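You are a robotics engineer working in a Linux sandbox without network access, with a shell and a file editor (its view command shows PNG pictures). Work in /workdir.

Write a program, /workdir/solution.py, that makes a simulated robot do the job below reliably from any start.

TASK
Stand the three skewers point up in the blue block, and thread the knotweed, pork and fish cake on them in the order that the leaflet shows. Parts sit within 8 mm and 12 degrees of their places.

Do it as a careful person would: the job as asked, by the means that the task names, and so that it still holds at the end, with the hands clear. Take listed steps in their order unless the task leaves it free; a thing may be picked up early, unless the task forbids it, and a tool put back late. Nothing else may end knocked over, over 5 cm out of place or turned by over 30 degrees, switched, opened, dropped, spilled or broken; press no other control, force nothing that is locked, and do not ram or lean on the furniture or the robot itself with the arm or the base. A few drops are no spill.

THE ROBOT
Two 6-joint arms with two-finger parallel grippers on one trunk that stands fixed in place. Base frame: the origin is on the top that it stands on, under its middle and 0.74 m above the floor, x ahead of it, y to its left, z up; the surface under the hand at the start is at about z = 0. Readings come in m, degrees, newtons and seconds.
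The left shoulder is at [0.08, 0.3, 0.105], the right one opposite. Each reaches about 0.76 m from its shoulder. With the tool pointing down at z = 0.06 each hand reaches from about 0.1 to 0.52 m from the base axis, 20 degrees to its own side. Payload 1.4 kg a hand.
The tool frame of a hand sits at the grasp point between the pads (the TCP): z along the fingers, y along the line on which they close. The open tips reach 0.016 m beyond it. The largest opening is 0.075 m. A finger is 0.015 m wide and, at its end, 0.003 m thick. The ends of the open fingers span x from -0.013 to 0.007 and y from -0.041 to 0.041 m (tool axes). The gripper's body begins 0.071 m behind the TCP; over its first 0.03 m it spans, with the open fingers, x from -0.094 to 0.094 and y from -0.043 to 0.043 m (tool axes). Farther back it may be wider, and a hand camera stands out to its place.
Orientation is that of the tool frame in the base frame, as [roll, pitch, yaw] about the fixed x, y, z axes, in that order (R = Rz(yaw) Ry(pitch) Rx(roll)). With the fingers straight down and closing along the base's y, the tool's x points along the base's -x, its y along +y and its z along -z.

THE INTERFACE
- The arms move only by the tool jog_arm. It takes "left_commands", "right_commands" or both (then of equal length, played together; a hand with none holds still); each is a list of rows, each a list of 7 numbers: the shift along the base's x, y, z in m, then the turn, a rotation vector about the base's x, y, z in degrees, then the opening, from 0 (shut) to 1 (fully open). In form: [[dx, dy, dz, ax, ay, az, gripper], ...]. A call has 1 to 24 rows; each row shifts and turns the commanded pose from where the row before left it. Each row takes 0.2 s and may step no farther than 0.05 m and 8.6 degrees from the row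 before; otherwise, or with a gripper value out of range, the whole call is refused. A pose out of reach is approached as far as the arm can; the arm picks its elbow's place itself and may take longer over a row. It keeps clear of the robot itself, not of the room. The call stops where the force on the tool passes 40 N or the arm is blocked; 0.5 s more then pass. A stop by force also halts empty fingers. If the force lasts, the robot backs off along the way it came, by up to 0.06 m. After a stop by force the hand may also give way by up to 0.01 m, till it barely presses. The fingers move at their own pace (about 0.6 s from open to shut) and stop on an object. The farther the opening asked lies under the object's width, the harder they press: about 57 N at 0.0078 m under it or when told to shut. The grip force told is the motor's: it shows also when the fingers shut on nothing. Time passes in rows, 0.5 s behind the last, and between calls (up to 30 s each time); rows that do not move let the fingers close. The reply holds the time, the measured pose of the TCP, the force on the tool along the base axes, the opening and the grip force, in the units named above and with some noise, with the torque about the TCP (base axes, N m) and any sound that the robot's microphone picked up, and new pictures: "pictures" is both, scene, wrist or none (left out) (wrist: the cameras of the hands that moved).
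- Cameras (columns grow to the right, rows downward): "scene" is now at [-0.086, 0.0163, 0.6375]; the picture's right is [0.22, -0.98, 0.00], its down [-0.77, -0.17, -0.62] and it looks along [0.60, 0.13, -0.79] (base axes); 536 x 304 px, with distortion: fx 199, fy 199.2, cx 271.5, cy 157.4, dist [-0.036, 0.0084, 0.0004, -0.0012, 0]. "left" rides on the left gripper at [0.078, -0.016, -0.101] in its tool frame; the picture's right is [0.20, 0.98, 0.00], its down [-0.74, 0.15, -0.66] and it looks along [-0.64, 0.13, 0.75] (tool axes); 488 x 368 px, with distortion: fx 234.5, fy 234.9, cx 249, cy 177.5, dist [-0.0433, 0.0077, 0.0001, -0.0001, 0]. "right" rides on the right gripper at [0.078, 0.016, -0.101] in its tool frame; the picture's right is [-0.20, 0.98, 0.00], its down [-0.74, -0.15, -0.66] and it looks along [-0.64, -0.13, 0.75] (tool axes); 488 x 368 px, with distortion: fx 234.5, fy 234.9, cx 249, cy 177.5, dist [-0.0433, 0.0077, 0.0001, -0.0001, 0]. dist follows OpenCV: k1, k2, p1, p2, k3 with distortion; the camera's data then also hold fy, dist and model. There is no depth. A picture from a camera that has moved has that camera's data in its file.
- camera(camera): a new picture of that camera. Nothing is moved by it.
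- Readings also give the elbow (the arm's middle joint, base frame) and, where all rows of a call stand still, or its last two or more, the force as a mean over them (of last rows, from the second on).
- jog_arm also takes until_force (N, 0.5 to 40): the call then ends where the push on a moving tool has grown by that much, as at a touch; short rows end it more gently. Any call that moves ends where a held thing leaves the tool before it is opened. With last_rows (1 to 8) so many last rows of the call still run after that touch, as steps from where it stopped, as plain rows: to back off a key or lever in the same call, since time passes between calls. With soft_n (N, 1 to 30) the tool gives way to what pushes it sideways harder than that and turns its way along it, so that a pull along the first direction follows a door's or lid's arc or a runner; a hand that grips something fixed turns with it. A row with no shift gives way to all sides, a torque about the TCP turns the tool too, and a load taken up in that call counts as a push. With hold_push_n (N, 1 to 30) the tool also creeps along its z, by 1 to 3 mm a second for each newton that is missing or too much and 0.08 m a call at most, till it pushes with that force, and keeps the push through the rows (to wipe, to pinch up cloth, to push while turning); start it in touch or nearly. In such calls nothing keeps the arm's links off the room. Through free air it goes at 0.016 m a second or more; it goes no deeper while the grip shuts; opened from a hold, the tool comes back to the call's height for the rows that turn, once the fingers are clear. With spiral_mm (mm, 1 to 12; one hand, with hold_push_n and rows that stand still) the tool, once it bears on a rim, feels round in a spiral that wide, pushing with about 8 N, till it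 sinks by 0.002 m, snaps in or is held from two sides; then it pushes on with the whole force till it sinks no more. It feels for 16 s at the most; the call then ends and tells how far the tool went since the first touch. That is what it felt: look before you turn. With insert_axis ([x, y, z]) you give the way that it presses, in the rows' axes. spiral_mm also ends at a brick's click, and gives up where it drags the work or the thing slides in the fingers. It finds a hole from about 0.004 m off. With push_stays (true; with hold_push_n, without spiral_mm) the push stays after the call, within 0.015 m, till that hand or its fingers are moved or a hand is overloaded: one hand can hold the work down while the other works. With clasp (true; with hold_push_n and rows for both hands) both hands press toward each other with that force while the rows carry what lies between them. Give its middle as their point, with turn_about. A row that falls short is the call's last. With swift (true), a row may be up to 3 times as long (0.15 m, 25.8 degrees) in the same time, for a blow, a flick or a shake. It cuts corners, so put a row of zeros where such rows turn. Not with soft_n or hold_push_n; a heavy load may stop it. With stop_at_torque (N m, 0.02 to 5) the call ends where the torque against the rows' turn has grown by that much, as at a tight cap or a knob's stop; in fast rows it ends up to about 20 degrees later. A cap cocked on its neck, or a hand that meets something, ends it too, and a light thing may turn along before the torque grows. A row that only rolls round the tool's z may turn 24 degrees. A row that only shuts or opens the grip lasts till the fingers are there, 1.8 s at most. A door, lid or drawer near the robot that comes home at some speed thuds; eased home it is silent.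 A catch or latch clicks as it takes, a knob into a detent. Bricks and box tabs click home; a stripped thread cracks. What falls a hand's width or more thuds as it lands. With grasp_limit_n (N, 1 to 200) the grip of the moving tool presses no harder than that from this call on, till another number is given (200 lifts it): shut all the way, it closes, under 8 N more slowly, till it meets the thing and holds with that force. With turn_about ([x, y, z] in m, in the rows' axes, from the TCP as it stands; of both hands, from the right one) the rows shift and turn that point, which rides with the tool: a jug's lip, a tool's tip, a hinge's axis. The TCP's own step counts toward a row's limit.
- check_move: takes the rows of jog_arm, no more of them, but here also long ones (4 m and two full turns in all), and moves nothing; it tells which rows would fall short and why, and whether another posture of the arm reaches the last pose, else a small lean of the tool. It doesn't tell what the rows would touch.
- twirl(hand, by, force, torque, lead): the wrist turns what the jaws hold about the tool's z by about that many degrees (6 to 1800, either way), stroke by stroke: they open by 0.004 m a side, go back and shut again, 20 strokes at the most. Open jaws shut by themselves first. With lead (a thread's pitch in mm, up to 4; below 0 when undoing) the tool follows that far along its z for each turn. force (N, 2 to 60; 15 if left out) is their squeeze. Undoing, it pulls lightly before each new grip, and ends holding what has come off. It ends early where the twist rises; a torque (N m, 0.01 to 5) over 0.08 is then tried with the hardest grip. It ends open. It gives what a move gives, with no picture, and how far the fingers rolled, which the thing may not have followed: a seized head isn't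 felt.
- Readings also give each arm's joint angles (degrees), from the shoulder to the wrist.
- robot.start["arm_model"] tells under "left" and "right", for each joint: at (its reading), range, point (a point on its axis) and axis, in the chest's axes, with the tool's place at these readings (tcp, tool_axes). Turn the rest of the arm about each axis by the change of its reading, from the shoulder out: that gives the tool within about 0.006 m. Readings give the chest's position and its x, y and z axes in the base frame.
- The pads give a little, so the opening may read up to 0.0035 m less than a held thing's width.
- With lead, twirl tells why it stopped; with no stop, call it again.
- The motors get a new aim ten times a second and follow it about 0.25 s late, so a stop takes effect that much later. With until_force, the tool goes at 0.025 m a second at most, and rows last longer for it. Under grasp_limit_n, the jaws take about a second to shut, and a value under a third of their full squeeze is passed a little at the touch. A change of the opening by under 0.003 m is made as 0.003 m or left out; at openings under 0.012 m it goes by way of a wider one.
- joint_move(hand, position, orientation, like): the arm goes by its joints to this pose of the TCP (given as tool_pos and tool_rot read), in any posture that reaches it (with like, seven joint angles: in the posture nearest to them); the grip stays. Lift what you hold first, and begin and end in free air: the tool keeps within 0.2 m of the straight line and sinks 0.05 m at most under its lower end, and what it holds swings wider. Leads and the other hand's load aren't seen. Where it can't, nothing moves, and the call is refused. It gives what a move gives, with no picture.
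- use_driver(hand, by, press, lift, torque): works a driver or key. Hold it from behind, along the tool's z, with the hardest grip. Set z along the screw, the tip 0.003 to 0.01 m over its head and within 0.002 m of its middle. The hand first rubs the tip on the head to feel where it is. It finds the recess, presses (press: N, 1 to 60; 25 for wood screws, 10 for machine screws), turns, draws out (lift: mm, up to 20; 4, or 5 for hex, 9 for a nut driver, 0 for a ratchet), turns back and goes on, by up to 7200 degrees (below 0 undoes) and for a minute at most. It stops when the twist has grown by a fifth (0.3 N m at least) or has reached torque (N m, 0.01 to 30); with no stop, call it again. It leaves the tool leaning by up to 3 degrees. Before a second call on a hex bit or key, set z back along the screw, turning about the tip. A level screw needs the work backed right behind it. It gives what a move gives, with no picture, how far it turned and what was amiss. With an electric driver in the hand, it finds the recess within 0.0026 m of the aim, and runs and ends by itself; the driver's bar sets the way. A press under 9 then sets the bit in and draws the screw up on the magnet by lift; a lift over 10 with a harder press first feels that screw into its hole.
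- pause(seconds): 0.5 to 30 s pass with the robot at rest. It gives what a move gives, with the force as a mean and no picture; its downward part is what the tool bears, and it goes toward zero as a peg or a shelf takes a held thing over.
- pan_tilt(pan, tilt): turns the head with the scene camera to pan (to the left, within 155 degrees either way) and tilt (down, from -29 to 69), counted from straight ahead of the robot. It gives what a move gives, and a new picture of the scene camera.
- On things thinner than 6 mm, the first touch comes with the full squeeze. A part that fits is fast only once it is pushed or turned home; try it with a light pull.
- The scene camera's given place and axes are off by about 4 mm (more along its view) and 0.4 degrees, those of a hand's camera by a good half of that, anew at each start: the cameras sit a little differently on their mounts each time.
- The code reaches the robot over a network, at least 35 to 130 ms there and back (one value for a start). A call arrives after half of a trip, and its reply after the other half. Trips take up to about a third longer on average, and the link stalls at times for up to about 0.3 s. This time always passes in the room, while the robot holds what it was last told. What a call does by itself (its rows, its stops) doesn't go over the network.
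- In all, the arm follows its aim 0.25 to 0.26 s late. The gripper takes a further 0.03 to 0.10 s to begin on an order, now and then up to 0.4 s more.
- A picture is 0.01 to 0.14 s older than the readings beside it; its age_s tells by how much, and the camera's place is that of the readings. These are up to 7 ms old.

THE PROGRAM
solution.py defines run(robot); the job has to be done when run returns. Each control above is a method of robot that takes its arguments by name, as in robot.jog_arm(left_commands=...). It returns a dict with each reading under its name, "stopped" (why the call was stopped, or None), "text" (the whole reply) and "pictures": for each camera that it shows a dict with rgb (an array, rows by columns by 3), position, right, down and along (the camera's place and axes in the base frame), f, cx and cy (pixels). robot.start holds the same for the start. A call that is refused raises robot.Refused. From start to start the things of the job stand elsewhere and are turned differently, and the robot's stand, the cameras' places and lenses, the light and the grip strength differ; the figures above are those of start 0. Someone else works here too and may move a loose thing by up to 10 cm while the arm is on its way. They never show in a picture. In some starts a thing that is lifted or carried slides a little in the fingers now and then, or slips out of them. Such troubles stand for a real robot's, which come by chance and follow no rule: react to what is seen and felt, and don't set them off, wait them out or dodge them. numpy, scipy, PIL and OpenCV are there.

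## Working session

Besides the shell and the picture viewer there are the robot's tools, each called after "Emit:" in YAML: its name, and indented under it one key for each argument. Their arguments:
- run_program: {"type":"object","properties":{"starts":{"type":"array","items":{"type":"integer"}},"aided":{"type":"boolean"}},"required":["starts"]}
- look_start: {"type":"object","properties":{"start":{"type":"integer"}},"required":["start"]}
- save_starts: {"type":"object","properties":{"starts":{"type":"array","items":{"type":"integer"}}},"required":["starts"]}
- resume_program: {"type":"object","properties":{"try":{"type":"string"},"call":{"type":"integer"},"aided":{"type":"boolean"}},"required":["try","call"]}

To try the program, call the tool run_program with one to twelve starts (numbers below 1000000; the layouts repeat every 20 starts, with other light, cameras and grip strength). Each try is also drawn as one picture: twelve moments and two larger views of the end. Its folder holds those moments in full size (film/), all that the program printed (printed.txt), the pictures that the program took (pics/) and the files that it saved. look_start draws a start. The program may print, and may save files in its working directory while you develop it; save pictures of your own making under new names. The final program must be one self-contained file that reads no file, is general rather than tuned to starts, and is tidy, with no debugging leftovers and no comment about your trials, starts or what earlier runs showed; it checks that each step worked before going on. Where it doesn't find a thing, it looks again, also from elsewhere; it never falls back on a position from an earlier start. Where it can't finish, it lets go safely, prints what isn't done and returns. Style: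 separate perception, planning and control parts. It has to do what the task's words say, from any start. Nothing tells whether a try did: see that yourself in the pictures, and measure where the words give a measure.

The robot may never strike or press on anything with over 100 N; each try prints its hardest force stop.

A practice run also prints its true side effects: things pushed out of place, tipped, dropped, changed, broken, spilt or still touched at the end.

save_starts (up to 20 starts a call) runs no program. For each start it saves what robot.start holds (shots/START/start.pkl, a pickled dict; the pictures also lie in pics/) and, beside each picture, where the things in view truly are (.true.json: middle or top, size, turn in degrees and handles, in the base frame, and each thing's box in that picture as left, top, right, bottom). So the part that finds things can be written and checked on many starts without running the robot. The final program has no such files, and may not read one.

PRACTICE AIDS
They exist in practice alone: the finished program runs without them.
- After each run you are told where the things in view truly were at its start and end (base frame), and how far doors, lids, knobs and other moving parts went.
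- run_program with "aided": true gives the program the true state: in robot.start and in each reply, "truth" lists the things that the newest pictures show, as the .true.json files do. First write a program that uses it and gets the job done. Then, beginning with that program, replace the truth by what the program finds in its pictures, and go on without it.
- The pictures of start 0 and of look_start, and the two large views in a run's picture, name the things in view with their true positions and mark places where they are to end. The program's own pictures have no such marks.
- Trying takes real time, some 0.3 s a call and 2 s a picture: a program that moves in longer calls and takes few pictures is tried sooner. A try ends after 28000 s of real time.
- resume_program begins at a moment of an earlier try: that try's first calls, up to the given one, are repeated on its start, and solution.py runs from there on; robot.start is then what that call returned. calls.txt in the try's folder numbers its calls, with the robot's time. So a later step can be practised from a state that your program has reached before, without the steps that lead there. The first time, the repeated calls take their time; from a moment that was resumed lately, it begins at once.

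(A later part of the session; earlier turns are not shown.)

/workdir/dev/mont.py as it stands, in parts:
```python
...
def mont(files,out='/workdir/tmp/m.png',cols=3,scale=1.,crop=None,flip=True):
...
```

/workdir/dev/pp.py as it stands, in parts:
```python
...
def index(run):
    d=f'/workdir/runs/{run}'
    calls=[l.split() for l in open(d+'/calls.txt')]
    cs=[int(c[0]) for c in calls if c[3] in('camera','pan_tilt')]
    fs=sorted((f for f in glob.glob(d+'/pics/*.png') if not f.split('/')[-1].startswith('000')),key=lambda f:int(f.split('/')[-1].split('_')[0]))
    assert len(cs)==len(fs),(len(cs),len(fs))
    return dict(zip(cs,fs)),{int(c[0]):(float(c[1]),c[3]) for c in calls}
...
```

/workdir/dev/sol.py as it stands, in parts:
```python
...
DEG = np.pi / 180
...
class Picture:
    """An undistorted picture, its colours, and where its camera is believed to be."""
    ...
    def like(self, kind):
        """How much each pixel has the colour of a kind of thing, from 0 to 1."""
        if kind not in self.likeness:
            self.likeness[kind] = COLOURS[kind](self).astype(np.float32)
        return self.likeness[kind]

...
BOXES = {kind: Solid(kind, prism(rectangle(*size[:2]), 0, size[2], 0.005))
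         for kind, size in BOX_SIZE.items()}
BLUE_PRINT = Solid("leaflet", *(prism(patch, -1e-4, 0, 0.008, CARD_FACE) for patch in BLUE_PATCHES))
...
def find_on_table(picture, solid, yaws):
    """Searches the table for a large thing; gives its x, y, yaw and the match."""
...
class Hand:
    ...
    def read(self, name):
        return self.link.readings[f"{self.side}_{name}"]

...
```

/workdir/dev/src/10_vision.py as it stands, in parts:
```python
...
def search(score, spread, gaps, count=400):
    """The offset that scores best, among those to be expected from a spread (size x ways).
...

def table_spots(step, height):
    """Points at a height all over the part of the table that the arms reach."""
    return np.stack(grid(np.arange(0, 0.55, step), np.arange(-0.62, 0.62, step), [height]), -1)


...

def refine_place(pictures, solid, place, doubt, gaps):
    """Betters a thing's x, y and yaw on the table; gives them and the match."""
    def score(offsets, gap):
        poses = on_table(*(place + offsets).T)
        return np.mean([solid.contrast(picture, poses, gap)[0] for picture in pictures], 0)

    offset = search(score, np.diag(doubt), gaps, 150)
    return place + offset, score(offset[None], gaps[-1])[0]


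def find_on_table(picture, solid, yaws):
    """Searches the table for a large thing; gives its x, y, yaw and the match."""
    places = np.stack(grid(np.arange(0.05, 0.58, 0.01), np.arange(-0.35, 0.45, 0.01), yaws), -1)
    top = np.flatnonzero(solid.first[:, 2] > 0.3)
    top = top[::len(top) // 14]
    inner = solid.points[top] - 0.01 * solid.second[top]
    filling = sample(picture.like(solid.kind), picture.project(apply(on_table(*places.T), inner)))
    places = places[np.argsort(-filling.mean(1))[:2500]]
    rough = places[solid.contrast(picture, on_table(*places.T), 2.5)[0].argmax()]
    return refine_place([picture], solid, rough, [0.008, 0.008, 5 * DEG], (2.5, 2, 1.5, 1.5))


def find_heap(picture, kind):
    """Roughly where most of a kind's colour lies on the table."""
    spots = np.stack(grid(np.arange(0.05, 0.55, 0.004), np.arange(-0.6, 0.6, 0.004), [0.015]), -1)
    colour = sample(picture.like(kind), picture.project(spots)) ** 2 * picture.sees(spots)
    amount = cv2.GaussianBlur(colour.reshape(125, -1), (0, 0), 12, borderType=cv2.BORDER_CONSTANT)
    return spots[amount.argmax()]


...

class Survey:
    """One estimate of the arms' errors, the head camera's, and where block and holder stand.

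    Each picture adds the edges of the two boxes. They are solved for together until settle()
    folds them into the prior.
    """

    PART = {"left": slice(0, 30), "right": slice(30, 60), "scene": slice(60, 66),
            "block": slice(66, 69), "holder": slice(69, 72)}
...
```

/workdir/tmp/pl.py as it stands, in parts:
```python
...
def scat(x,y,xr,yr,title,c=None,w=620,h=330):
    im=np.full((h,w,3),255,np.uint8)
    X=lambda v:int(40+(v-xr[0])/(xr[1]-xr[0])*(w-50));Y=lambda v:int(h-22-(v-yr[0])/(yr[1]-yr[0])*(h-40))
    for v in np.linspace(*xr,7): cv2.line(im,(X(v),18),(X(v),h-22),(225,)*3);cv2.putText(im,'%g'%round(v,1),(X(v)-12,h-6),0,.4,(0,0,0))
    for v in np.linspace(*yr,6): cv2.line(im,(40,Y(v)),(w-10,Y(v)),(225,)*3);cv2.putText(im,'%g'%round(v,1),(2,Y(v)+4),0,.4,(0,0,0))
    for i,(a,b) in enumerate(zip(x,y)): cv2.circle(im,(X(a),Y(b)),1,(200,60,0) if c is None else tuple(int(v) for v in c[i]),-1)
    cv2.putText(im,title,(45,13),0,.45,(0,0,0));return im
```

Emit:
run_program:
  starts: [3,12,14,16]
  aided: true

```text
start 3: the program ran to its end; ended at 539 s after 510 calls; force stops 0; side effects: none; picture: runs/033_start3/film.png
truly, at the start (base frame, m): blue skewer block middle [0.261, 0.009, 0.02], turned -14.0 degrees; bamboo skewer middle [0.236, 0.212, 0.081], turned -93.0 degrees; bamboo skewer middle [0.286, 0.209, 0.081], turned -93.0 degrees; bamboo skewer middle [0.336, 0.207, 0.081], turned -93.0 degrees; pork roll middle [0.228, -0.148, 0.012], turned -90.0 degrees; pork roll middle [0.228, -0.2, 0.012], turned -90.0 degrees; knotweed ring middle [0.228, 0.365, 0.013], turned -90.0 degrees; knotweed ring middle [0.228, 0.313, 0.013], turned -90.0 degrees; fish cake ring middle [0.292, -0.148, 0.012],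 turned -90.0 degrees; knotweed ring middle [0.292, 0.417, 0.013], turned -90.0 degrees; pork roll middle [0.228, -0.252, 0.012], turned -90.0 degrees; fish cake ring middle [0.292, -0.2, 0.012], turned -90.0 degrees; knotweed ring middle [0.292, 0.365, 0.013], turned -90.0 degrees; fish cake ring middle [0.267, -0.251, 0.012], turned 89.0 degrees; knotweed ring middle [0.314, 0.313, 0.01], turned 83.0 degrees; skewer holder middle [0.289, 0.209, 0.013], turned -93.0 degrees
truly, at the end (base frame, m): blue skewer block middle [0.261, 0.009, 0.02], turned -14.0 degrees; bamboo skewer middle [0.236, 0.212, 0.081], turned -93.0 degrees; bamboo skewer middle [0.286, 0.209, 0.081], turned -93.0 degrees; bamboo skewer middle [0.336, 0.207, 0.081], turned -93.0 degrees; pork roll middle [0.228, -0.148, 0.012], turned -90.0 degrees; pork roll middle [0.228, -0.2, 0.012], turned -90.0 degrees; knotweed ring middle [0.228, 0.365, 0.013], turned -90.0 degrees; knotweed ring middle [0.228, 0.313, 0.013], turned -90.0 degrees; fish cake ring middle [0.292, -0.148, 0.012], turned -90.0 degrees; knotweed ring middle [0.292, 0.417, 0.013], turned -90.0 degrees; pork roll middle [0.228, -0.252, 0.012], turned -90.0 degrees; fish cake ring middle [0.292, -0.2, 0.012], turned -90.0 degrees; knotweed ring middle [0.292, 0.365, 0.013], turned -90.0 degrees; fish cake ring middle [0.267, -0.251, 0.012], turned 89.0 degrees; knotweed ring middle [0.314, 0.313, 0.01], turned 83.0 degrees; skewer holder middle [0.289, 0.209, 0.013], turned -93.0 degrees

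start 12: the program ran to its end; ended at 547 s after 510 calls; force stops 0; side effects: none; picture: runs/033_start12/film.png
truly, at the start (base frame, m): blue skewer block middle [0.271, -0.018, 0.02], turned -54.0 degrees; bamboo skewer middle [0.225, 0.162, 0.081], turned -100.0 degrees; bamboo skewer middle [0.275, 0.153, 0.081], turned -100.0 degrees; bamboo skewer middle [0.324, 0.144, 0.081], turned -100.0 degrees; pork roll middle [0.228, -0.198, 0.012], turned -90.0 degrees; knotweed ring middle [0.228, 0.367, 0.013], turned -90.0 degrees; pork roll middle [0.228, -0.25, 0.012], turned -90.0 degrees; knotweed ring middle [0.228, 0.315, 0.013], turned -90.0 degrees; knotweed ring middle [0.228, 0.263, 0.013], turned -90.0 degrees; fish cake ring middle [0.292, -0.198, 0.012], turned -90.0 degrees; knotweed ring middle [0.292, 0.367, 0.013], turned -90.0 degrees; pork roll middle [0.228, -0.302, 0.012], turned -90.0 degrees; fish cake ring middle [0.292, -0.25, 0.012], turned -90.0 degrees; knotweed ring middle [0.292, 0.315, 0.013], turned -90.0 degrees; fish cake ring middle [0.294, -0.315, 0.012], turned -14.0 degrees; knotweed ring middle [0.292, 0.263, 0.013], turned -90.0 degrees
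truly, at the end (base frame, m): blue skewer block middle [0.271, -0.018, 0.02], turned -54.0 degrees; bamboo skewer middle [0.225, 0.162, 0.081], turned -100.0 degrees; bamboo skewer middle [0.275, 0.153, 0.081], turned -100.0 degrees; bamboo skewer middle [0.324, 0.144, 0.081], turned -100.0 degrees; pork roll middle [0.228, -0.198, 0.012], turned -90.0 degrees; knotweed ring middle [0.228, 0.367, 0.013], turned -90.0 degrees; pork roll middle [0.228, -0.25, 0.012], turned -90.0 degrees; knotweed ring middle [0.228, 0.315, 0.013], turned -90.0 degrees; knotweed ring middle [0.228, 0.263, 0.013], turned -90.0 degrees; fish cake ring middle [0.292, -0.198, 0.012], turned -90.0 degrees; knotweed ring middle [0.292, 0.367, 0.013], turned -90.0 degrees; pork roll middle [0.228, -0.302, 0.012], turned -90.0 degrees; fish cake ring middle [0.292, -0.25, 0.012], turned -90.0 degrees; knotweed ring middle [0.292, 0.315, 0.013], turned -90.0 degrees; fish cake ring middle [0.294, -0.315, 0.012], turned -14.0 degrees; knotweed ring middle [0.292, 0.263, 0.013], turned -90.0 degrees

start 14: the program ran to its end; ended at 541 s after 510 calls; force stops 0; side effects: none; picture: runs/033_start14/film.png
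truly, at the start (base frame, m): blue skewer block middle [0.235, 0.076, 0.02], turned 34.0 degrees; bamboo skewer middle [0.214, 0.212, 0.081], turned -86.0 degrees; bamboo skewer middle [0.264, 0.216, 0.081], turned -86.0 degrees; bamboo skewer middle [0.314, 0.22, 0.081], turned -86.0 degrees; pork roll middle [0.228, -0.148, 0.012], turned -90.0 degrees; pork roll middle [0.228, -0.2, 0.012], turned -90.0 degrees; knotweed ring middle [0.228, 0.365, 0.013], turned -90.0 degrees; knotweed ring middle [0.228, 0.313, 0.013], turned -90.0 degrees; fish cake ring middle [0.292, -0.148, 0.012], turned -90.0 degrees; knotweed ring middle [0.292, 0.417, 0.013], turned -90.0 degrees; pork roll middle [0.228, -0.252, 0.012], turned -90.0 degrees; fish cake ring middle [0.292, -0.2, 0.012], turned -90.0 degrees; knotweed ring middle [0.296, 0.378, 0.01], turned 115.0 degrees; fish cake ring middle [0.292, -0.252, 0.012], turned -90.0 degrees; knotweed ring middle [0.28, 0.311, 0.01], turned 127.0 degrees; skewer holder middle [0.266, 0.216, 0.013], turned -86.0 degrees
truly, at the end (base frame, m): blue skewer block middle [0.235, 0.076, 0.02], turned 34.0 degrees; bamboo skewer middle [0.214, 0.212, 0.081], turned -86.0 degrees; bamboo skewer middle [0.264, 0.216, 0.081], turned -86.0 degrees; bamboo skewer middle [0.314, 0.22, 0.081], turned -86.0 degrees; pork roll middle [0.228, -0.148, 0.012], turned -90.0 degrees; pork roll middle [0.228, -0.2, 0.012], turned -90.0 degrees; knotweed ring middle [0.228, 0.365, 0.013], turned -90.0 degrees; knotweed ring middle [0.228, 0.313, 0.013], turned -90.0 degrees; fish cake ring middle [0.292, -0.148, 0.012], turned -90.0 degrees; knotweed ring middle [0.292, 0.417, 0.013], turned -90.0 degrees; pork roll middle [0.228, -0.252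, 0.012], turned -90.0 degrees; fish cake ring middle [0.292, -0.2, 0.012], turned -90.0 degrees; knotweed ring middle [0.296, 0.378, 0.01], turned 115.0 degrees; fish cake ring middle [0.292, -0.252, 0.012], turned -90.0 degrees; knotweed ring middle [0.28, 0.311, 0.01], turned 127.0 degrees; skewer holder middle [0.266, 0.216, 0.013], turned -86.0 degrees

start 16: the program ran to its end; ended at 544 s after 510 calls; force stops 0; side effects: none; picture: runs/033_start16/film.png
truly, at the start (base frame, m): blue skewer block middle [0.279, 0.053, 0.02], turned 66.0 degrees; bamboo skewer middle [0.282, 0.201, 0.081], turned -88.0 degrees; bamboo skewer middle [0.332, 0.203, 0.081], turned -88.0 degrees; bamboo skewer middle [0.382, 0.205, 0.081], turned -88.0 degrees; pork roll middle [0.278, -0.148, 0.012], turned -90.0 degrees; pork roll middle [0.278, -0.2, 0.012], turned -90.0 degrees; knotweed ring middle [0.301, 0.364, 0.01], turned -7.0 degrees; knotweed ring middle [0.278, 0.313, 0.013], turned -90.0 degrees; fish cake ring middle [0.342, -0.148, 0.012], turned -90.0 degrees; knotweed ring middle [0.342, 0.417, 0.013], turned -90.0 degrees; pork roll middle [0.278, -0.252, 0.012], turned -90.0 degrees; fish cake ring middle [0.342, -0.2, 0.012], turned -90.0 degrees; knotweed ring middle [0.342, 0.365, 0.013], turned -90.0 degrees; fish cake ring middle [0.342, -0.252, 0.012], turned -90.0 degrees; knotweed ring middle [0.342, 0.313, 0.013], turned -90.0 degrees; skewer holder middle [0.334, 0.203, 0.013], turned -88.0 degrees
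truly, at the end (base frame, m): blue skewer block middle [0.279, 0.053, 0.02], turned 66.0 degrees; bamboo skewer middle [0.282, 0.201, 0.081], turned -88.0 degrees; bamboo skewer middle [0.332, 0.203, 0.081], turned -88.0 degrees; bamboo skewer middle [0.382, 0.205, 0.081], turned -88.0 degrees; pork roll middle [0.278, -0.148, 0.012], turned -90.0 degrees; pork roll middle [0.278, -0.2, 0.012], turned -90.0 degrees; knotweed ring middle [0.301, 0.364, 0.01], turned -7.0 degrees; knotweed ring middle [0.278, 0.313, 0.013], turned -90.0 degrees; fish cake ring middle [0.342, -0.148, 0.012], turned -90.0 degrees; knotweed ring middle [0.342, 0.417, 0.013], turned -90.0 degrees; pork roll middle [0.278, -0.252, 0.012], turned -90.0 degrees; fish cake ring middle [0.342, -0.2, 0.012], turned -90.0 degrees; knotweed ring middle [0.342, 0.365, 0.013], turned -90.0 degrees; fish cake ring middle [0.342, -0.252, 0.012], turned -90.0 degrees; knotweed ring middle [0.342, 0.313, 0.013], turned -90.0 degrees; skewer holder middle [0.334, 0.203, 0.013], turned -88.0 degrees
```

```bash
cd /workdir; cat > tmp/l3.py <<'E'
import glob,sys,numpy as np,cv2
sys.path.insert(0,'tmp');from pl import scat
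D=np.vstack([np.loadtxt(f) for f in glob.glob('runs/033_*/notes.txt')]);r=np.random.default_rng(0)
rows=[]
for lim in (1,2,5):
    d=D[D[:,0]==lim];c=[(200,60,0) if s<32 else (0,0,220) for s in d[:,1]]
    rows.append(np.hstack([scat(d[:,2],d[:,k]+r.uniform(-.1,.1,len(d)),(23.6,27.2),(20,30),'lim %d %s'%(lim,n),c,h=280) for k,n in((4,'end'),(5,'later'))]))
cv2.imwrite('tmp/m.png',np.vstack(rows));print(np.unique(np.round(D[:,3]-D[:,1],0),return_counts=True))
E
python3 tmp/l3.py
```

```text
(array([-1.,  0.,  1.]), array([  5, 671,   4]))
```

View /workdir/tmp/m.png

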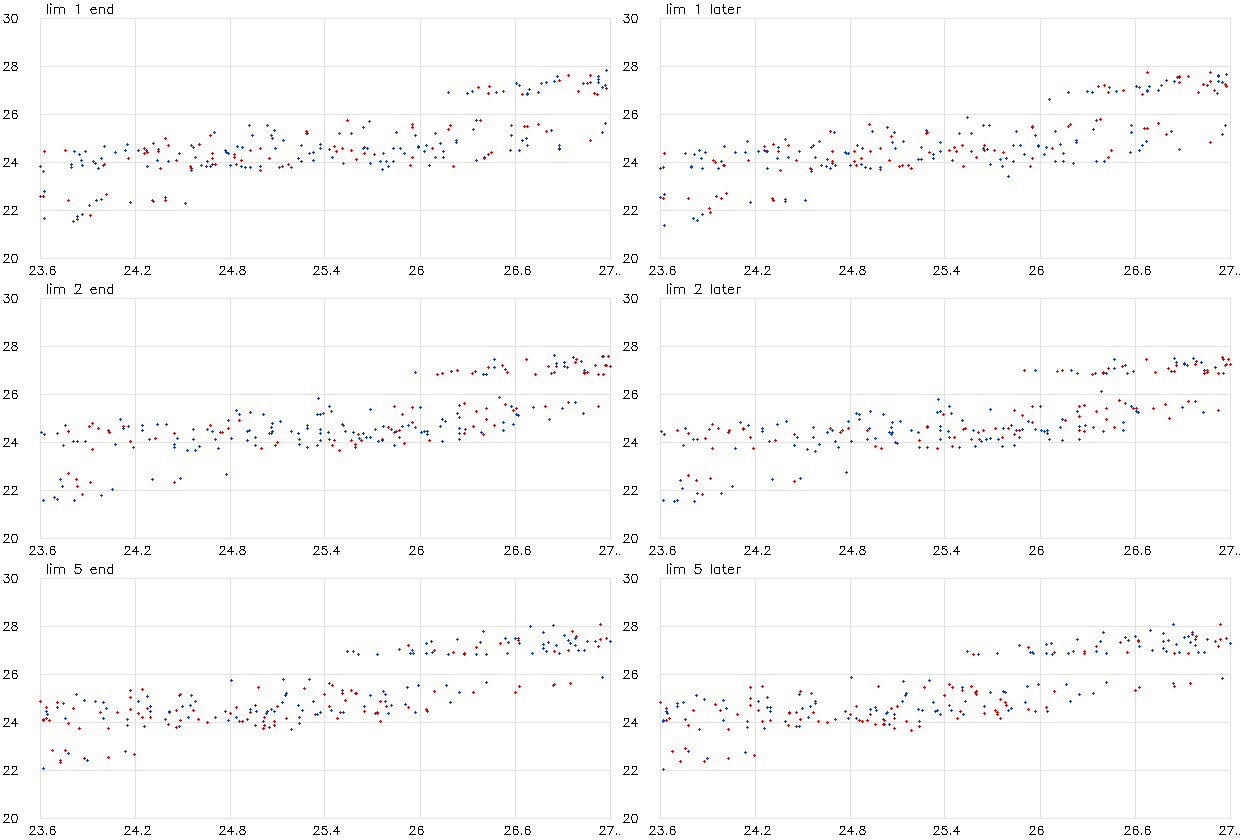

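```bash
cd /workdir; grep -n "RING_RELEASE\|OPENING" dev/src/30_plan.py; sed -n 1,330p dev/src/10_vision.py
```

```text
5:SKEWER_OPENING = 0.026
7:RING_RELEASE = 0.01
222:    space = Space(hand, arm_obstacles(other, other.q, other.opening), FULL_OPENING)
369:    gaps = Space(hand, around, SKEWER_OPENING).gaps(poses, heights)
427:            options.append(Pick(rating[best] + urgency, hand, skewer, grasps[best], SKEWER_OPENING,
439:    space = Space(hand, obstacles(world), 2 * radius + RING_RELEASE)
522:    space = Space(hand, obstacles(world)[1:], 2 * radius + RING_RELEASE,
# =========================================================================================
# Perception
# =========================================================================================

JITTER = np.r_[[0.06 * DEG] * 3, [0.0003] * 3]


def sample(image, pixels):
    """An image's values at fractional pixels (..., 2)."""
    flat = np.asarray(pixels, np.float32).reshape(-1, 2)
    padded = np.resize(flat, (len(flat) // 1024 + 1, 1024, 2))
    values = cv2.remap(image, padded, None, cv2.INTER_LINEAR, borderMode=cv2.BORDER_REPLICATE)
    values = values.reshape(-1, *image.shape[2:])[:len(flat)]
    return values.reshape(*np.shape(pixels)[:-1], *image.shape[2:])


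class Picture:
    """An undistorted picture, its colours, and where its camera is believed to be."""

    def __init__(self, camera, data, posture=None):
        self.camera = camera
        axes = Rotation.from_matrix(np.transpose([data["right"], data["down"], data["along"]]))
        self.given = self.pose = frame(axes.as_matrix(), data["position"])
        self.posture, self.jitter = posture, JITTER
        self.focus = np.array([data["f"], data.get("fy", data["f"])])
        self.centre = np.array([data["cx"], data["cy"]])
        matrix = np.array([[self.focus[0], 0, self.centre[0]], [0, self.focus[1], self.centre[1]],
                           [0, 0, 1]])
        self.size = np.array(data["rgb"].shape[1::-1])
        maps = cv2.initUndistortRectifyMap(matrix, np.asarray(data.get("dist", np.zeros(5))), None,
                                           matrix, tuple(self.size), cv2.CV_32FC1)
        self.rgb = cv2.remap(data["rgb"], *maps, cv2.INTER_CUBIC).astype(np.float32)
        self.cover = np.full(self.rgb.shape[:2], 9, np.float32)
        self.likeness = {}

        smooth = cv2.GaussianBlur(self.rgb, (0, 0), 0.7)
        red, green, blue = np.moveaxis(np.log(smooth + 6), -1, 0)
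        self.light, warm, lush = smooth.mean(-1), red - blue, green - (red + blue) / 2
        grey = (self.light > 70) & (smooth.max(-1) < 245) & (abs(warm - 0.08) < 0.33)
        grey &= abs(lush) < 0.12
        self.warm = warm - (np.median(warm[grey]) if grey.any() else 0)
        self.lush = lush - (np.median(lush[grey]) if grey.any() else 0)
        self.tones = np.log(cv2.GaussianBlur(self.rgb, (0, 0), 0.5) + 25)

    @property
    def eye(self):
        return self.pose[:3, 3]

    def like(self, kind):
        """How much each pixel has the colour of a kind of thing, from 0 to 1."""
        if kind not in self.likeness:
            self.likeness[kind] = COLOURS[kind](self).astype(np.float32)
        return self.likeness[kind]

    def tinted(self, hue, width, faint, full):
        off = abs(np.degrees(np.arctan2(self.lush, self.warm)) - hue)
        return ramp(np.hypot(self.lush, self.warm), faint, full) * ramp(-off, -2 * width, -width)

    def blue_print(self):
        paper = cv2.morphologyEx(self.light, cv2.MORPH_CLOSE, np.ones((41, 41)))
        return ramp(-self.warm, 0.02, 0.2) * ramp(1 - self.light / (paper + 1), 0.2, 0.4)

    def glitter(self):
        slopes = [cv2.Sobel(self.tones.mean(-1), cv2.CV_32F, *order) for order in ((1, 0), (0, 1))]
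        return cv2.GaussianBlur(ramp(np.hypot(*slopes), 0.1, 0.5), (0, 0), 1)

    def flatten(self, local):
        return local[..., :2] / np.maximum(local[..., 2:], 1e-3) * self.focus + self.centre

    def project(self, points):
        return self.flatten(apply(inverse(self.pose), points))

    def rays(self, pixels):
        flat = (np.asarray(pixels) - self.centre) / self.focus
        return np.concatenate([flat, np.ones_like(flat[..., :1])], -1) @ self.pose[:3, :3].T

    def shows(self, local, border=3):
        """Which points, in the camera's frame, lie in the picture with nothing before them."""
        pixels = self.flatten(local)
        inside = ((pixels > border) & (pixels < self.size - 1 - border)).all(-1)
        column, row = np.moveaxis(np.clip(pixels + 0.5, 0, self.size - 1).astype(int), -1, 0)
        return inside & (local[..., 2] > 0.02) & (local[..., 2] < self.cover[row, column])

    def sees(self, points, border=3):
        return self.shows(apply(inverse(self.pose), points), border)

    def is_near(self, points):
        """Which points are near enough, and seen steeply enough, to make out small things."""
        sight = self.eye - points
        return (length(sight) < 0.42) & (unit(sight)[..., 2] > 0.45)

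    def hide_behind(self, spheres):
        """Notes how far the view reaches at each pixel before it meets one of the spheres."""
        self.cover[:] = 9
        local = apply(inverse(self.pose), spheres[:, :3])
        for i in np.argsort(-local[:, 2] - spheres[:, 3]):
            (x, y, depth), radius = local[i], spheres[i, 3]
            if depth > 1.2 * radius and np.hypot(x, y) < 2 * depth:
                across = self.focus[0] * radius / depth
                axes = 16 * across * np.array([length(local[i]) / depth, 1])
                cv2.ellipse(self.cover, tuple((16 * self.flatten(local[i])).astype(int)),
                            tuple(axes.astype(int)), np.degrees(np.arctan2(y, x)), 0, 360,
                            float(depth + radius), -1, cv2.LINE_8, 4)


COLOURS = {
    "block": lambda p: np.sqrt(ramp(-p.warm, 0.04, 0.3)) * ramp(p.light, 30, 50),
    "holder": lambda p: ramp(p.warm, 0.35, 0.6) * ramp(-p.lush, -0.12, -0.03),
    "leaflet": Picture.blue_print,
    "tray": Picture.glitter,
    "skewer": lambda p: p.tinted(15, 6, 0.08, 0.4),
    "knotweed": lambda p: p.tinted(43, 12, 0.05, 0.25),
    "pork": lambda p: p.tinted(-27, 10, 0.04, 0.18),
    "fish cake": lambda p: p.tinted(5, 12, 0.02, 0.15),
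}


def prism(section, low, high, step, place=np.eye(4)):
    """Points along a convex prism's edges, each with its two faces' normals and its run."""
    corners = np.c_[section, np.zeros(len(section))]
    sides = unit(np.cross(np.roll(corners, -1, 0) - corners, UP))
    rows = []
    for i, (corner, after) in enumerate(zip(corners, np.roll(corners, -1, 0))):
        for start, end, *faces in ((corner + high * UP, after + high * UP, UP, sides[i]),
                                   (corner + low * UP, after + low * UP, -UP, sides[i]),
                                   (corner + low * UP, corner + high * UP, sides[i - 1], sides[i])):
            count = int(length(end - start) / step) + 1
            run = unit(np.cross(*faces)) * length(end - start) / count
            rows += [[start + (k + 0.5) / count * (end - start), *faces, run] for k in range(count)]
    return np.array(rows) @ place[:3, :3].T + np.outer([1, 0, 0, 0], place[:3, 3])


class Solid:
    """A thing of one colour, made of prisms, as a camera sees its edges."""

    SHARP = 0.0

    def __init__(self, kind, *prisms):
        self.kind = kind
        self.points, self.first, self.second, self.runs = np.swapaxes(np.concatenate(prisms), 0, 1)

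    def outline(self, poses, creases=False):
        """The edge points seen from a camera, for poses (k, 4, 4) in that camera's frame.

        Gives the index of the pose and of the point, the point in the camera's frame, the
        outward normal in the picture, the edge's seen length, and whether it is on the rim.
        """
        sight = inverse(poses)[:, None, :3, 3] - self.points
        first, second = ((sight * normals).sum(-1) > 0 for normals in (self.first, self.second))
        k, n = np.nonzero((first | second) if creases else (first != second))
        rotations = poses[k, :3, :3]
        local = -np.einsum("nij,nj->ni", rotations, sight[k, n])
        outward = np.cross(self.runs[n], unit(sight[k, n])) * np.where(first[k, n], 1, -1)[:, None]
        normals = unit(np.einsum("nij,nj->ni", rotations[:, :2], outward))
        return k, n, local, normals, length(outward), first[k, n] != second[k, n]

    def contrast(self, picture, poses, gap):
        """For each pose, how well the outline parts this kind's colour from others.

        Gives the match, up to 1 for a perfect one in full view, and the share that is in view.
        """
        k, _, local, normals, weights, _ = self.outline(inverse(picture.pose) @ poses)
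        pixels, like = picture.flatten(local), picture.like(self.kind)
        seen = weights * picture.shows(local) / np.bincount(k, weights, len(poses))[k]
        inner, outer = pixels - gap * normals, pixels + gap * normals
        step = sample(like, inner) - sample(like, outer)
        if self.SHARP:
            jump = length(sample(picture.tones, inner) - sample(picture.tones, outer))
            jump /= np.sqrt(gap)
            coloured = np.sqrt(sample(like, pixels - max(gap, 1.5) * normals))
            step += self.SHARP * (1.4 * coloured * jump / (jump + 0.35) - step)
        return np.bincount(k, seen * step, len(poses)), np.bincount(k, seen, len(poses))

    def share_seen(self, picture, pose):
        return self.contrast(picture, pose[None], 1.5)[1][0]

    def edges(self, picture, pose, reach):
        """Finds the edges within some pixels of where they should be."""
        wide = reach > 3
        _, n, local, normals, _, rim = self.outline((inverse(picture.pose) @ pose)[None], not wide)
        keep = picture.shows(local, 5) & (wide | (self.points[n, 2] > 0.008))
        points, normals, rim = self.points[n[keep]], normals[keep], rim[keep]
        pixels, like = picture.flatten(local[keep]), picture.like(self.kind)
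        steps = np.arange(-reach - 1.5, reach + 1.51, 0.5)
        lines = pixels[:, None] + steps[:, None] * normals[:, None]
        if wide:
            values = sample(like, lines)
            slopes = 28 * (values[:, :-4] - values[:, 4:])
        else:
            across = (normals[:, ::-1] * [1, -1])[:, None]
            values = np.mean([sample(picture.rgb, lines + d * across)
                              for d in (-1.5, -0.5, 0.5, 1.5)], 0)
            change = unit(values[:, :4].mean(1) - values[:, -4:].mean(1))
            slopes = np.einsum("nsc,nc->ns", values[:, 1:-3] - values[:, 3:-1], change)
        peak = np.clip(slopes.argmax(1), 1, slopes.shape[1] - 2)
        before, top, after = (slopes[np.arange(len(peak)), peak + d] for d in (-1, 0, 1))
        between = 0.5 * (before - after) / np.minimum(before - 2 * top + after, -1e-6)
        found = pixels + (steps[2 + peak] + 0.5 * np.clip(between, -1, 1))[:, None] * normals
        good = (top > 4) & (top >= before) & (top >= after)
        good &= (sample(like, found - 3 * normals) > 0.25)
        good &= rim | (sample(like, found + 3 * normals) > 0.3)
        return Edges(points[good], normals[good], found[good], np.minimum(top[good] / 25, 1))


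class Skewer(Solid):
    """A skewer from its foot along z, the wide side of its paddle along x."""

    SHARP = 0.5

    def __init__(self, low):
        paddle = [prism(rectangle(*PADDLE[:2]), 0, PADDLE[2], 0.0015)] if low < PADDLE[2] else []
        point = SKEWER_LENGTH - 0.008
        shaft = prism(circle(SKEWER_RADIUS, 8), max(low, PADDLE[2]), point, 0.005)
        shaft = shaft[abs(shaft[:, 1, 2]) < 0.5]
        tip = prism(circle(SKEWER_RADIUS / 2, 6), point, SKEWER_LENGTH - 0.001, 0.003)
        super().__init__("skewer", *paddle, shaft, tip[tip[:, 1, 2] > -0.5])


class Ring(Solid):
    """A ring about its middle, its hole along z, perhaps squeezed to a width along y."""

    SHARP = 0.5

    def __init__(self, kind, width=1.0):
        self.radius, self.height = RING_SIZE[kind]
        self.shape = disc(1.0) * [1, min(width / (2 * self.radius), 1), 1]
        super().__init__(kind, prism(self.radius * self.shape[:, :2], -self.height / 2,
                                     self.height / 2, 0.007))

    def end_face(self, picture, poses):
        """Evidence for or against the hole and the near rim of the end that faces the camera."""
        local = inverse(picture.pose) @ poses
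        facing = -(unit(local[:, :3, 3]) * local[:, :3, 2]).sum(-1)
        end = shifted(local, np.sign(facing)[:, None] * self.height / 2 * local[:, :3, 2])
        hole, face = (apply(end, self.shape * (HOLE_RADIUS + d)) for d in (-0.0016, 0.002))
        dark, bright = (sample(picture.tones, picture.flatten(p)).mean(-1) for p in (hole, face))
        coloured = np.sqrt(sample(picture.like(self.kind), picture.flatten(face)))
        evidence = np.tanh(1.5 * (bright - dark)) * (0.5 + 0.5 * coloured) - 0.15
        evidence = (evidence * picture.shows(face)).mean(1)

        rim = apply(end, self.shape * self.radius)
        near = ramp(-(unit(rim - end[:, None, :3, 3]) * unit(rim)).sum(-1), 0, 0.6)
        down = unit(picture.flatten(local[:, :3, 3]) - picture.flatten(end[:, :3, 3]))[:, None]
        above, below = (sample(picture.tones, picture.flatten(rim) + d * down) for d in (-1, 1))
        crease = (np.tanh(3 * length(above - below)) - 0.4) * near * picture.shows(rim)
        return (0.3 * evidence + 0.2 * crease.mean(1)) * ramp(abs(facing), 0.08, 0.25)

    def contrast(self, picture, poses, gap):
        match, seen = super().contrast(picture, poses, gap)
        return match + self.end_face(picture, poses), seen


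@dataclass
class Edges:
    """Points of a solid, and the lines in a picture on which they were found."""
    points: np.ndarray
    normals: np.ndarray
    pixels: np.ndarray
    weights: np.ndarray

    def misfit(self, picture, pose):
        """Distances from the lines in pixels, the points, and the distances' gradients."""
        points = apply(pose, self.points)
        local = apply(inverse(picture.pose), points)
        pull = self.normals * picture.focus / local[:, 2:]
        gradients = np.c_[pull, -(pull * local[:, :2]).sum(1) / local[:, 2]]
        distances = ((picture.flatten(local) - self.pixels) * self.normals).sum(1)
        return distances, points, gradients @ picture.pose[:3, :3].T


def rectangle(length_, width):
    return np.array([(1, -1), (1, 1), (-1, 1), (-1, -1)]) * [length_ / 2, width / 2]


def circle(radius, count=12):
    angles = np.linspace(0, 2 * np.pi, count, endpoint=False)
    return radius * np.c_[np.cos(angles), np.sin(angles)]


def disc(radius):
    """Points round the origin on a level."""
    return np.c_[circle(radius), np.zeros(12)]


CARD_FACE = frame(turn([0, CARD_LEAN, 0]) @ np.array([[0, 0, -1], [-1, 0, 0], [0, 1, 0]]))
BOXES = {kind: Solid(kind, prism(rectangle(*size[:2]), 0, size[2], 0.005))
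         for kind, size in BOX_SIZE.items()}
BLUE_PRINT = Solid("leaflet", *(prism(patch, -1e-4, 0, 0.008, CARD_FACE) for patch in BLUE_PATCHES))
SOLIDS = {"skewer": Skewer(0), **{kind: Ring(kind) for kind in RING_SIZE}}


def search(score, spread, gaps, count=400):
    """The offset that scores best, among those to be expected from a spread (size x ways).

    score(offsets, gap) rates many offsets; each gap is one round, narrower than the last.
    """
    random = np.random.default_rng(0)
    ways = spread.shape[1]
    best, cloud = np.zeros((1, ways)), np.eye(ways) * 1.3
    for i, gap in enumerate(gaps):
        draws = random.standard_normal((count if i else 3 * count, ways)) @ cloud.T
        tried = np.vstack([best, draws + best[random.integers(len(best), size=len(draws))]])
        rated = score(tried @ spread.T, gap) - 0.004 * (tried ** 2).sum(1)
        best = tried[np.argsort(-rated)[:max(count // 25, 2 * ways)]]
        cloud = np.linalg.cholesky(0.5 * np.cov(best.T) + 0.1 * cloud @ cloud.T)
    return spread @ best[0]


def fit(pictures, solid, pose, pivot, doubt, gaps=(3, 2.5, 2, 1.5, 1.5, 1, 1, 1, 1)):
    """Betters a thing's pose; gives it and the match where the thing is in view.

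    doubt holds how far it may be turned about, and shifted along, the axes of the pivot pose.
    """
    def moved(twists):
        return nudged(pivot, twists) @ inverse(pivot) @ pose

    def score(twists, gap):
        return sum(solid.contrast(p, moved(twists), gap)[0] for p in pictures)

    spread = (np.kron(np.eye(2), pivot[:3, :3]) * doubt)[:, np.flatnonzero(doubt)]
    best = moved(search(score, spread, gaps, 50 * spread.shape[1]))
    return best, match_of(pictures, solid, best)


def match_of(pictures, solid, pose):
    match, seen = np.sum([solid.contrast(p, pose[None], 1.5) for p in pictures], 0)[:, 0]
    return match / max(seen, 0.25)


def paddle_misfits(picture, pose, twists):
```

```bash
cd /workdir; grep -n "^def \|^class \|    def " dev/src/10_vision.py | sed -n 36,80p; python3 - <<'E'
import re
s=open('dev/src/10_vision.py').read()
for n in ('table_spots','find_on_table','refine_place','find_heap'):
    m=re.search(r'^def %s\(.*?(?=^def |^class |^[A-Z_]+ =)'%n,s,re.S|re.M);print(m[0].rstrip(),'\n')
print(s[s.index('class Survey'):])
E
ls runs/025_start46/pics | grep scene.png; grep -n "pan_tilt" runs/025_start46/calls.txt | head; cat dev/pp.py
```

```text
314:    def moved(twists):
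317:    def score(twists, gap):
325:def match_of(pictures, solid, pose):
330:def paddle_misfits(picture, pose, twists):
359:def paddle_twist(pictures, pose):
367:def table_spots(step, height):
372:def ring_guesses(picture, kind, ground):
394:def is_standing(pose):
398:def refine_ring(picture, kind, pose):
406:def find_rings(picture, ground):
425:def find_lying_skewer(picture):
450:def refine_place(pictures, solid, place, doubt, gaps):
452:    def score(offsets, gap):
460:def find_on_table(picture, solid, yaws):
472:def find_heap(picture, kind):
480:def find_tray(pictures, guesses):
482:    def rim(inset):
487:    def score(places, gap):
501:def is_elsewhere(picture, solid, place):
511:def drawn_rings(card):
517:def read_leaflet(picture, card):
527:class Survey:
538:    def __init__(self, models):
547:    def pose(self, kind):
550:    def settle(self):
553:    def loosen(self, kind, doubt, place=None):
561:    def predict(self, picture):
572:    def equations(self, picture, found, noise):
592:    def solve(self, noise=0.6, rounds=2):
609:    def lock_on(self, picture):
625:    def add(self, picture, hiding):
def table_spots(step, height):
    """Points at a height all over the part of the table that the arms reach."""
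    return np.stack(grid(np.arange(0, 0.55, step), np.arange(-0.62, 0.62, step), [height]), -1) 

def find_on_table(picture, solid, yaws):
    """Searches the table for a large thing; gives its x, y, yaw and the match."""
    places = np.stack(grid(np.arange(0.05, 0.58, 0.01), np.arange(-0.35, 0.45, 0.01), yaws), -1)
    top = np.flatnonzero(solid.first[:, 2] > 0.3)
    top = top[::len(top) // 14]
    inner = solid.points[top] - 0.01 * solid.second[top]
    filling = sample(picture.like(solid.kind), picture.project(apply(on_table(*places.T), inner)))
    places = places[np.argsort(-filling.mean(1))[:2500]]
    rough = places[solid.contrast(picture, on_table(*places.T), 2.5)[0].argmax()]
    return refine_place([picture], solid, rough, [0.008, 0.008, 5 * DEG], (2.5, 2, 1.5, 1.5)) 

def refine_place(pictures, solid, place, doubt, gaps):
    """Betters a thing's x, y and yaw on the table; gives them and the match."""
    def score(offsets, gap):
        poses = on_table(*(place + offsets).T)
        return np.mean([solid.contrast(picture, poses, gap)[0] for picture in pictures], 0)

    offset = search(score, np.diag(doubt), gaps, 150)
    return place + offset, score(offset[None], gaps[-1])[0] 

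def find_heap(picture, kind):
    """Roughly where most of a kind's colour lies on the table."""
    spots = np.stack(grid(np.arange(0.05, 0.55, 0.004), np.arange(-0.6, 0.6, 0.004), [0.015]), -1)
    colour = sample(picture.like(kind), picture.project(spots)) ** 2 * picture.sees(spots)
    amount = cv2.GaussianBlur(colour.reshape(125, -1), (0, 0), 12, borderType=cv2.BORDER_CONSTANT)
    return spots[amount.argmax()] 

class Survey:
    """One estimate of the arms' errors, the head camera's, and where block and holder stand.

    Each picture adds the edges of the two boxes. They are solved for together until settle()
    folds them into the prior.
    """

    PART = {"left": slice(0, 30), "right": slice(30, 60), "scene": slice(60, 66),
            "block": slice(66, 69), "holder": slice(69, 72)}
    UNKNOWN_PLACE = np.array([0.01, 0.01, 4 * DEG])

    def __init__(self, models):
        self.models = models
        self.prior = np.r_[ArmModel.USUAL, ArmModel.USUAL, np.zeros(12)]
        self.prior_spread = np.diag(np.r_[ArmModel.SPREAD, ArmModel.SPREAD, [0.4 * DEG] * 3,
                                          [0.004] * 3, self.UNKNOWN_PLACE, self.UNKNOWN_PLACE] ** 2)
        self.state, self.spread, self.sights = self.prior.copy(), self.prior_spread.copy(), {}
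        for side, model in models.items():
            model.errors = self.state[self.PART[side]]

    def pose(self, kind):
        return on_table(*self.state[self.PART[kind]])

    def settle(self):
        self.prior, self.prior_spread, self.sights = self.state.copy(), self.spread.copy(), {}

    def loosen(self, kind, doubt, place=None):
        """Allows for a box having moved, to a given place or by a little."""
        part = self.PART[kind]
        if place is not None:
            self.state[part] = place
        self.spread[part, part] += np.diag(np.square(doubt))
        self.settle()

    def predict(self, picture):
        """The pose of a picture's camera, and the twist that each unknown gives it."""
        part, effect = self.PART[picture.camera], np.zeros((6, len(self.state)))
        if picture.posture is None:
            pose, effect[:, part] = nudged(picture.given, self.state[part]), np.eye(6)
        else:
            q, play, reading = picture.posture
            pose, effect[:, part] = self.models[picture.camera].camera(
                q, play, inverse(reading) @ picture.given)
        return pose, effect

    def equations(self, picture, found, noise):
        """A picture's normal equations, over the unknowns and then its own jitter."""
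        pose, effect = self.predict(picture)
        jitter = self.sights[picture][1]
        picture.pose = nudged(pose, jitter)
        size = len(self.state)
        matrix = np.diag(np.r_[np.zeros(size), picture.jitter ** -2])
        vector = np.r_[np.zeros(size), jitter * picture.jitter ** -2]
        for kind, edges in found.items():
            box = self.pose(kind)
            distances, points, gradients = edges.misfit(picture, box)
            own = -np.c_[np.cross(points - picture.eye, gradients), gradients]
            rows = np.c_[own @ effect, own]
            rows[:, self.PART[kind]] = np.c_[gradients[:, :2],
                                             np.cross(points - box[:3, 3], gradients)[:, 2]]
            weights = edges.weights / (noise ** 2 + distances ** 2)
            matrix += rows.T @ (rows * weights[:, None])
            vector += rows.T @ (weights * distances)
        return matrix, vector

    def solve(self, noise=0.6, rounds=2):
        size, trust = len(self.state), np.linalg.inv(self.prior_spread)
        for _ in range(rounds):
            matrix, vector, rests = trust.copy(), trust @ (self.state - self.prior), []
            for picture, (found, _) in self.sights.items():
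                m, v = self.equations(picture, found, noise)
                rest = np.linalg.solve(m[size:, size:], np.c_[m[size:, :size], v[size:]])
                matrix += m[:size, :size] - m[:size, size:] @ rest[:, :-1]
                vector += v[:size] - m[:size, size:] @ rest[:, -1]
                rests.append(rest)
            self.spread = np.linalg.inv(matrix)
            step = -self.spread @ vector
            self.state += step
            for (picture, (_, jitter)), rest in zip(self.sights.items(), rests):
                jitter -= rest @ np.r_[step, 1]
                picture.pose = nudged(self.predict(picture)[0], jitter)

    def lock_on(self, picture):
        """Where the boxes seem to stand, searched as far as the estimate leaves them open."""
        effect, poses = self.predict(picture)[1], {}
        for kind, solid in BOXES.items():
            box = poses[kind] = self.pose(kind)
            relative = -effect
            relative[3:] -= np.cross(effect[:3].T, box[:3, 3] - picture.eye).T
            relative[[3, 4, 2], self.PART[kind]] = np.eye(3)
            spread = np.linalg.cholesky(relative @ self.spread @ relative.T
                                        + np.diag(picture.jitter ** 2))
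            if length(spread[3:].ravel()) > 0.002:
                poses[kind] = nudged(box, search(
                    lambda twists, gap: solid.contrast(picture, nudged(box, twists), gap)[0],
                    spread, (7, 5, 4, 3, 2), 200))
        return poses

    def add(self, picture, hiding):
        """Takes a picture in, given what may hide the boxes; names those that have moved."""
        before = self.state.copy(), self.spread.copy()
        poses, found = self.lock_on(picture), {}
        self.sights[picture] = found, np.zeros(6)
        for kind, solid in BOXES.items():
            match, seen = solid.contrast(picture, poses[kind][None], 3)
            if seen > 0.2 and match > 0.25 * seen:
                found[kind] = solid.edges(picture, poses[kind], 5)
        for noise in (20, 4, 1.5):
            self.solve(noise, 1)
        picture.hide_behind(hiding())
        for reach in (4, 2.5, 2):
            for kind in found:
                found[kind] = BOXES[kind].edges(picture, self.pose(kind), reach)
            self.solve(max(reach / 4, 0.6))
        astray = [kind for kind, solid in BOXES.items()
                  if is_elsewhere(picture, solid, self.state[self.PART[kind]])]
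        if astray:
            del self.sights[picture]
            self.state[:], self.spread = before
            picture.pose = self.predict(picture)[0]
        return [kind for kind in astray if picture.is_near(self.pose(kind)[:3, 3])
                and BOXES[kind].share_seen(picture, self.pose(kind)) > 0.5]


000_scene.png
001_scene.png
005_scene.png
259_scene.png
611_scene.png
612_scene.png
613_scene.png
614_scene.png
615_scene.png
616_scene.png
617_scene.png
618_scene.png
619_scene.png
620_scene.png
621_scene.png
622_scene.png
623_scene.png
624_scene.png
625_scene.png
626_scene.png
627_scene.png
628_scene.png
629_scene.png
630_scene.png
631_scene.png
1:1 1.2 s pan_tilt
4:4 7.8 s pan_tilt
225:225 362.6 s pan_tilt
560:560 926.5 s pan_tilt
561:561 928.4 s pan_tilt
562:562 930.5 s pan_tilt
563:563 932.4 s pan_tilt
564:564 934.3 s pan_tilt
565:565 936.4 s pan_tilt
566:566 938.3 s pan_tilt
"""pp.py RUN calls... : pictures from a run's pics folder by call number (hand pictures flipped)"""
import sys,glob,cv2,numpy as np,json
sys.path.insert(0,'/workdir/dev')
from mont import mont
def index(run):
    d=f'/workdir/runs/{run}'
    calls=[l.split() for l in open(d+'/calls.txt')]
    cs=[int(c[0]) for c in calls if c[3] in('camera','pan_tilt')]
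    fs=sorted((f for f in glob.glob(d+'/pics/*.png') if not f.split('/')[-1].startswith('000')),key=lambda f:int(f.split('/')[-1].split('_')[0]))
    assert len(cs)==len(fs),(len(cs),len(fs))
    return dict(zip(cs,fs)),{int(c[0]):(float(c[1]),c[3]) for c in calls}
if __name__=='__main__':
  ims=[];crop=False;cols=4;sc=.8
  for arg in sys.argv[1:]:
    if arg=='c': crop=True;sc=1.1;continue
    if arg[0]=='x': cols,sc=int(arg[1]),float(arg[3:]);continue
    if '_' in arg: run=arg;I,_=index(run);continue
    a,_,b=arg.partition('-')
    for i in range(int(a),int(b or a)+1):
        if i in I:
            f=I[i];im=cv2.imread(f);c=f.split('_')[-1][:-4]
            if c!='scene':
                im=im[::-1,::-1]
                if crop: im=im[110:,70:420]
            im=im.copy();cv2.putText(im,f'{run[-2:]} {i} {c}',(3,18),0,.6,(0,255,255),2);ims.append(im)
  mont(ims,'/workdir/tmp/m.png',cols,sc)
```

```bash
cd /workdir; export OPENBLAS_NUM_THREADS=1; cat runs/025_start46/pics/611_scene.json | head -c 500; echo; cat > tmp/ov.py <<'E'
import sys,json,glob,cv2;sys.path.insert(0,'dev')
from sol import *
from mont import mont
def load(f):
    d=json.load(open(f[:-4]+'.json'));d['rgb']=cv2.imread(f)[...,::-1].copy();return Picture('scene',d)
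if __name__=='__main__':
    ims=[]
    for n in ('001','259','611','612','613'):
        f=f'runs/025_start46/pics/{n}_scene.png';p=load(f)
        out=[find_on_table(p,BLUE_PRINT,DEG*np.arange(-32,33,4))]+[find_on_table(p,BOXES[k],np.arange(0,np.pi,10*DEG)) for k in BOXES]
        print(n,[(np.round(a*[1,1,57.3],3).tolist(),round(m,2)) for a,m in out])
        if n in('001','611'):
            ims+=[cv2.imread(f)]+[cv2.cvtColor((255*p.like(k)).astype(np.uint8),cv2.COLOR_GRAY2BGR) for k in('block','holder')]
    mont(ims,'tmp/m.png',3,.9)
E
python3 tmp/ov.py; sed -n 501,510p dev/src/10_vision.py
```

```text
{"position": [-0.0871, 0.0001, 0.6335], "right": [0.0014, -1.0, 0.0], "down": [-0.8192, -0.0011, -0.5735], "along": [0.5735, 0.0008, -0.8192], "f": 211.4, "cx": 271.5, "cy": 157.4, "fy": 211.5, "dist": [-0.036, 0.0084, 0.0004, -0.0012, 0], "model": "radial", "age_s": 0.038}
001 [([0.452, 0.054, -2.563], np.float64(0.67)), ([0.321, -0.006, 133.734], np.float64(0.63)), ([0.321, 0.135, 2.961], np.float64(0.39))]
259 [([0.452, 0.054, -2.19], np.float64(0.63)), ([0.32, -0.007, 134.606], np.float64(0.53)), ([0.32, 0.136, 0.989], np.float64(0.59))]
611 [([0.452, 0.054, -2.287], np.float64(0.63)), ([0.122, 0.442, 87.776], np.float64(0.07)), ([0.32, 0.135, 0.505], np.float64(0.61))]
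612 [([0.448, 0.055, -2.268], np.float64(0.68)), ([0.119, 0.44, 87.742], np.float64(0.06)), ([0.319, 0.136, 1.557], np.float64(0.53))]
613 [([0.456, 0.052, -2.208], np.float64(0.66)), ([0.125, 0.441, 83.101], np.float64(0.06)), ([0.324, 0.134, 0.363], np.float64(0.62))]
def is_elsewhere(picture, solid, place):
    """Whether a large thing is missing from a picture, or fits much better in another place."""
    (match,), (seen,) = solid.contrast(picture, on_table(*place)[None], 2)
    if seen < 0.25:
        return False
    other, better = refine_place([picture], solid, place, [0.015, 0.015, 5 * DEG], (8, 6, 4, 3, 2))
    apart = length((other - place) * [1, 1, 0.1]) > 0.005
    return match < 0.12 * seen or (apart and better > 1.4 * match + 0.08)
```

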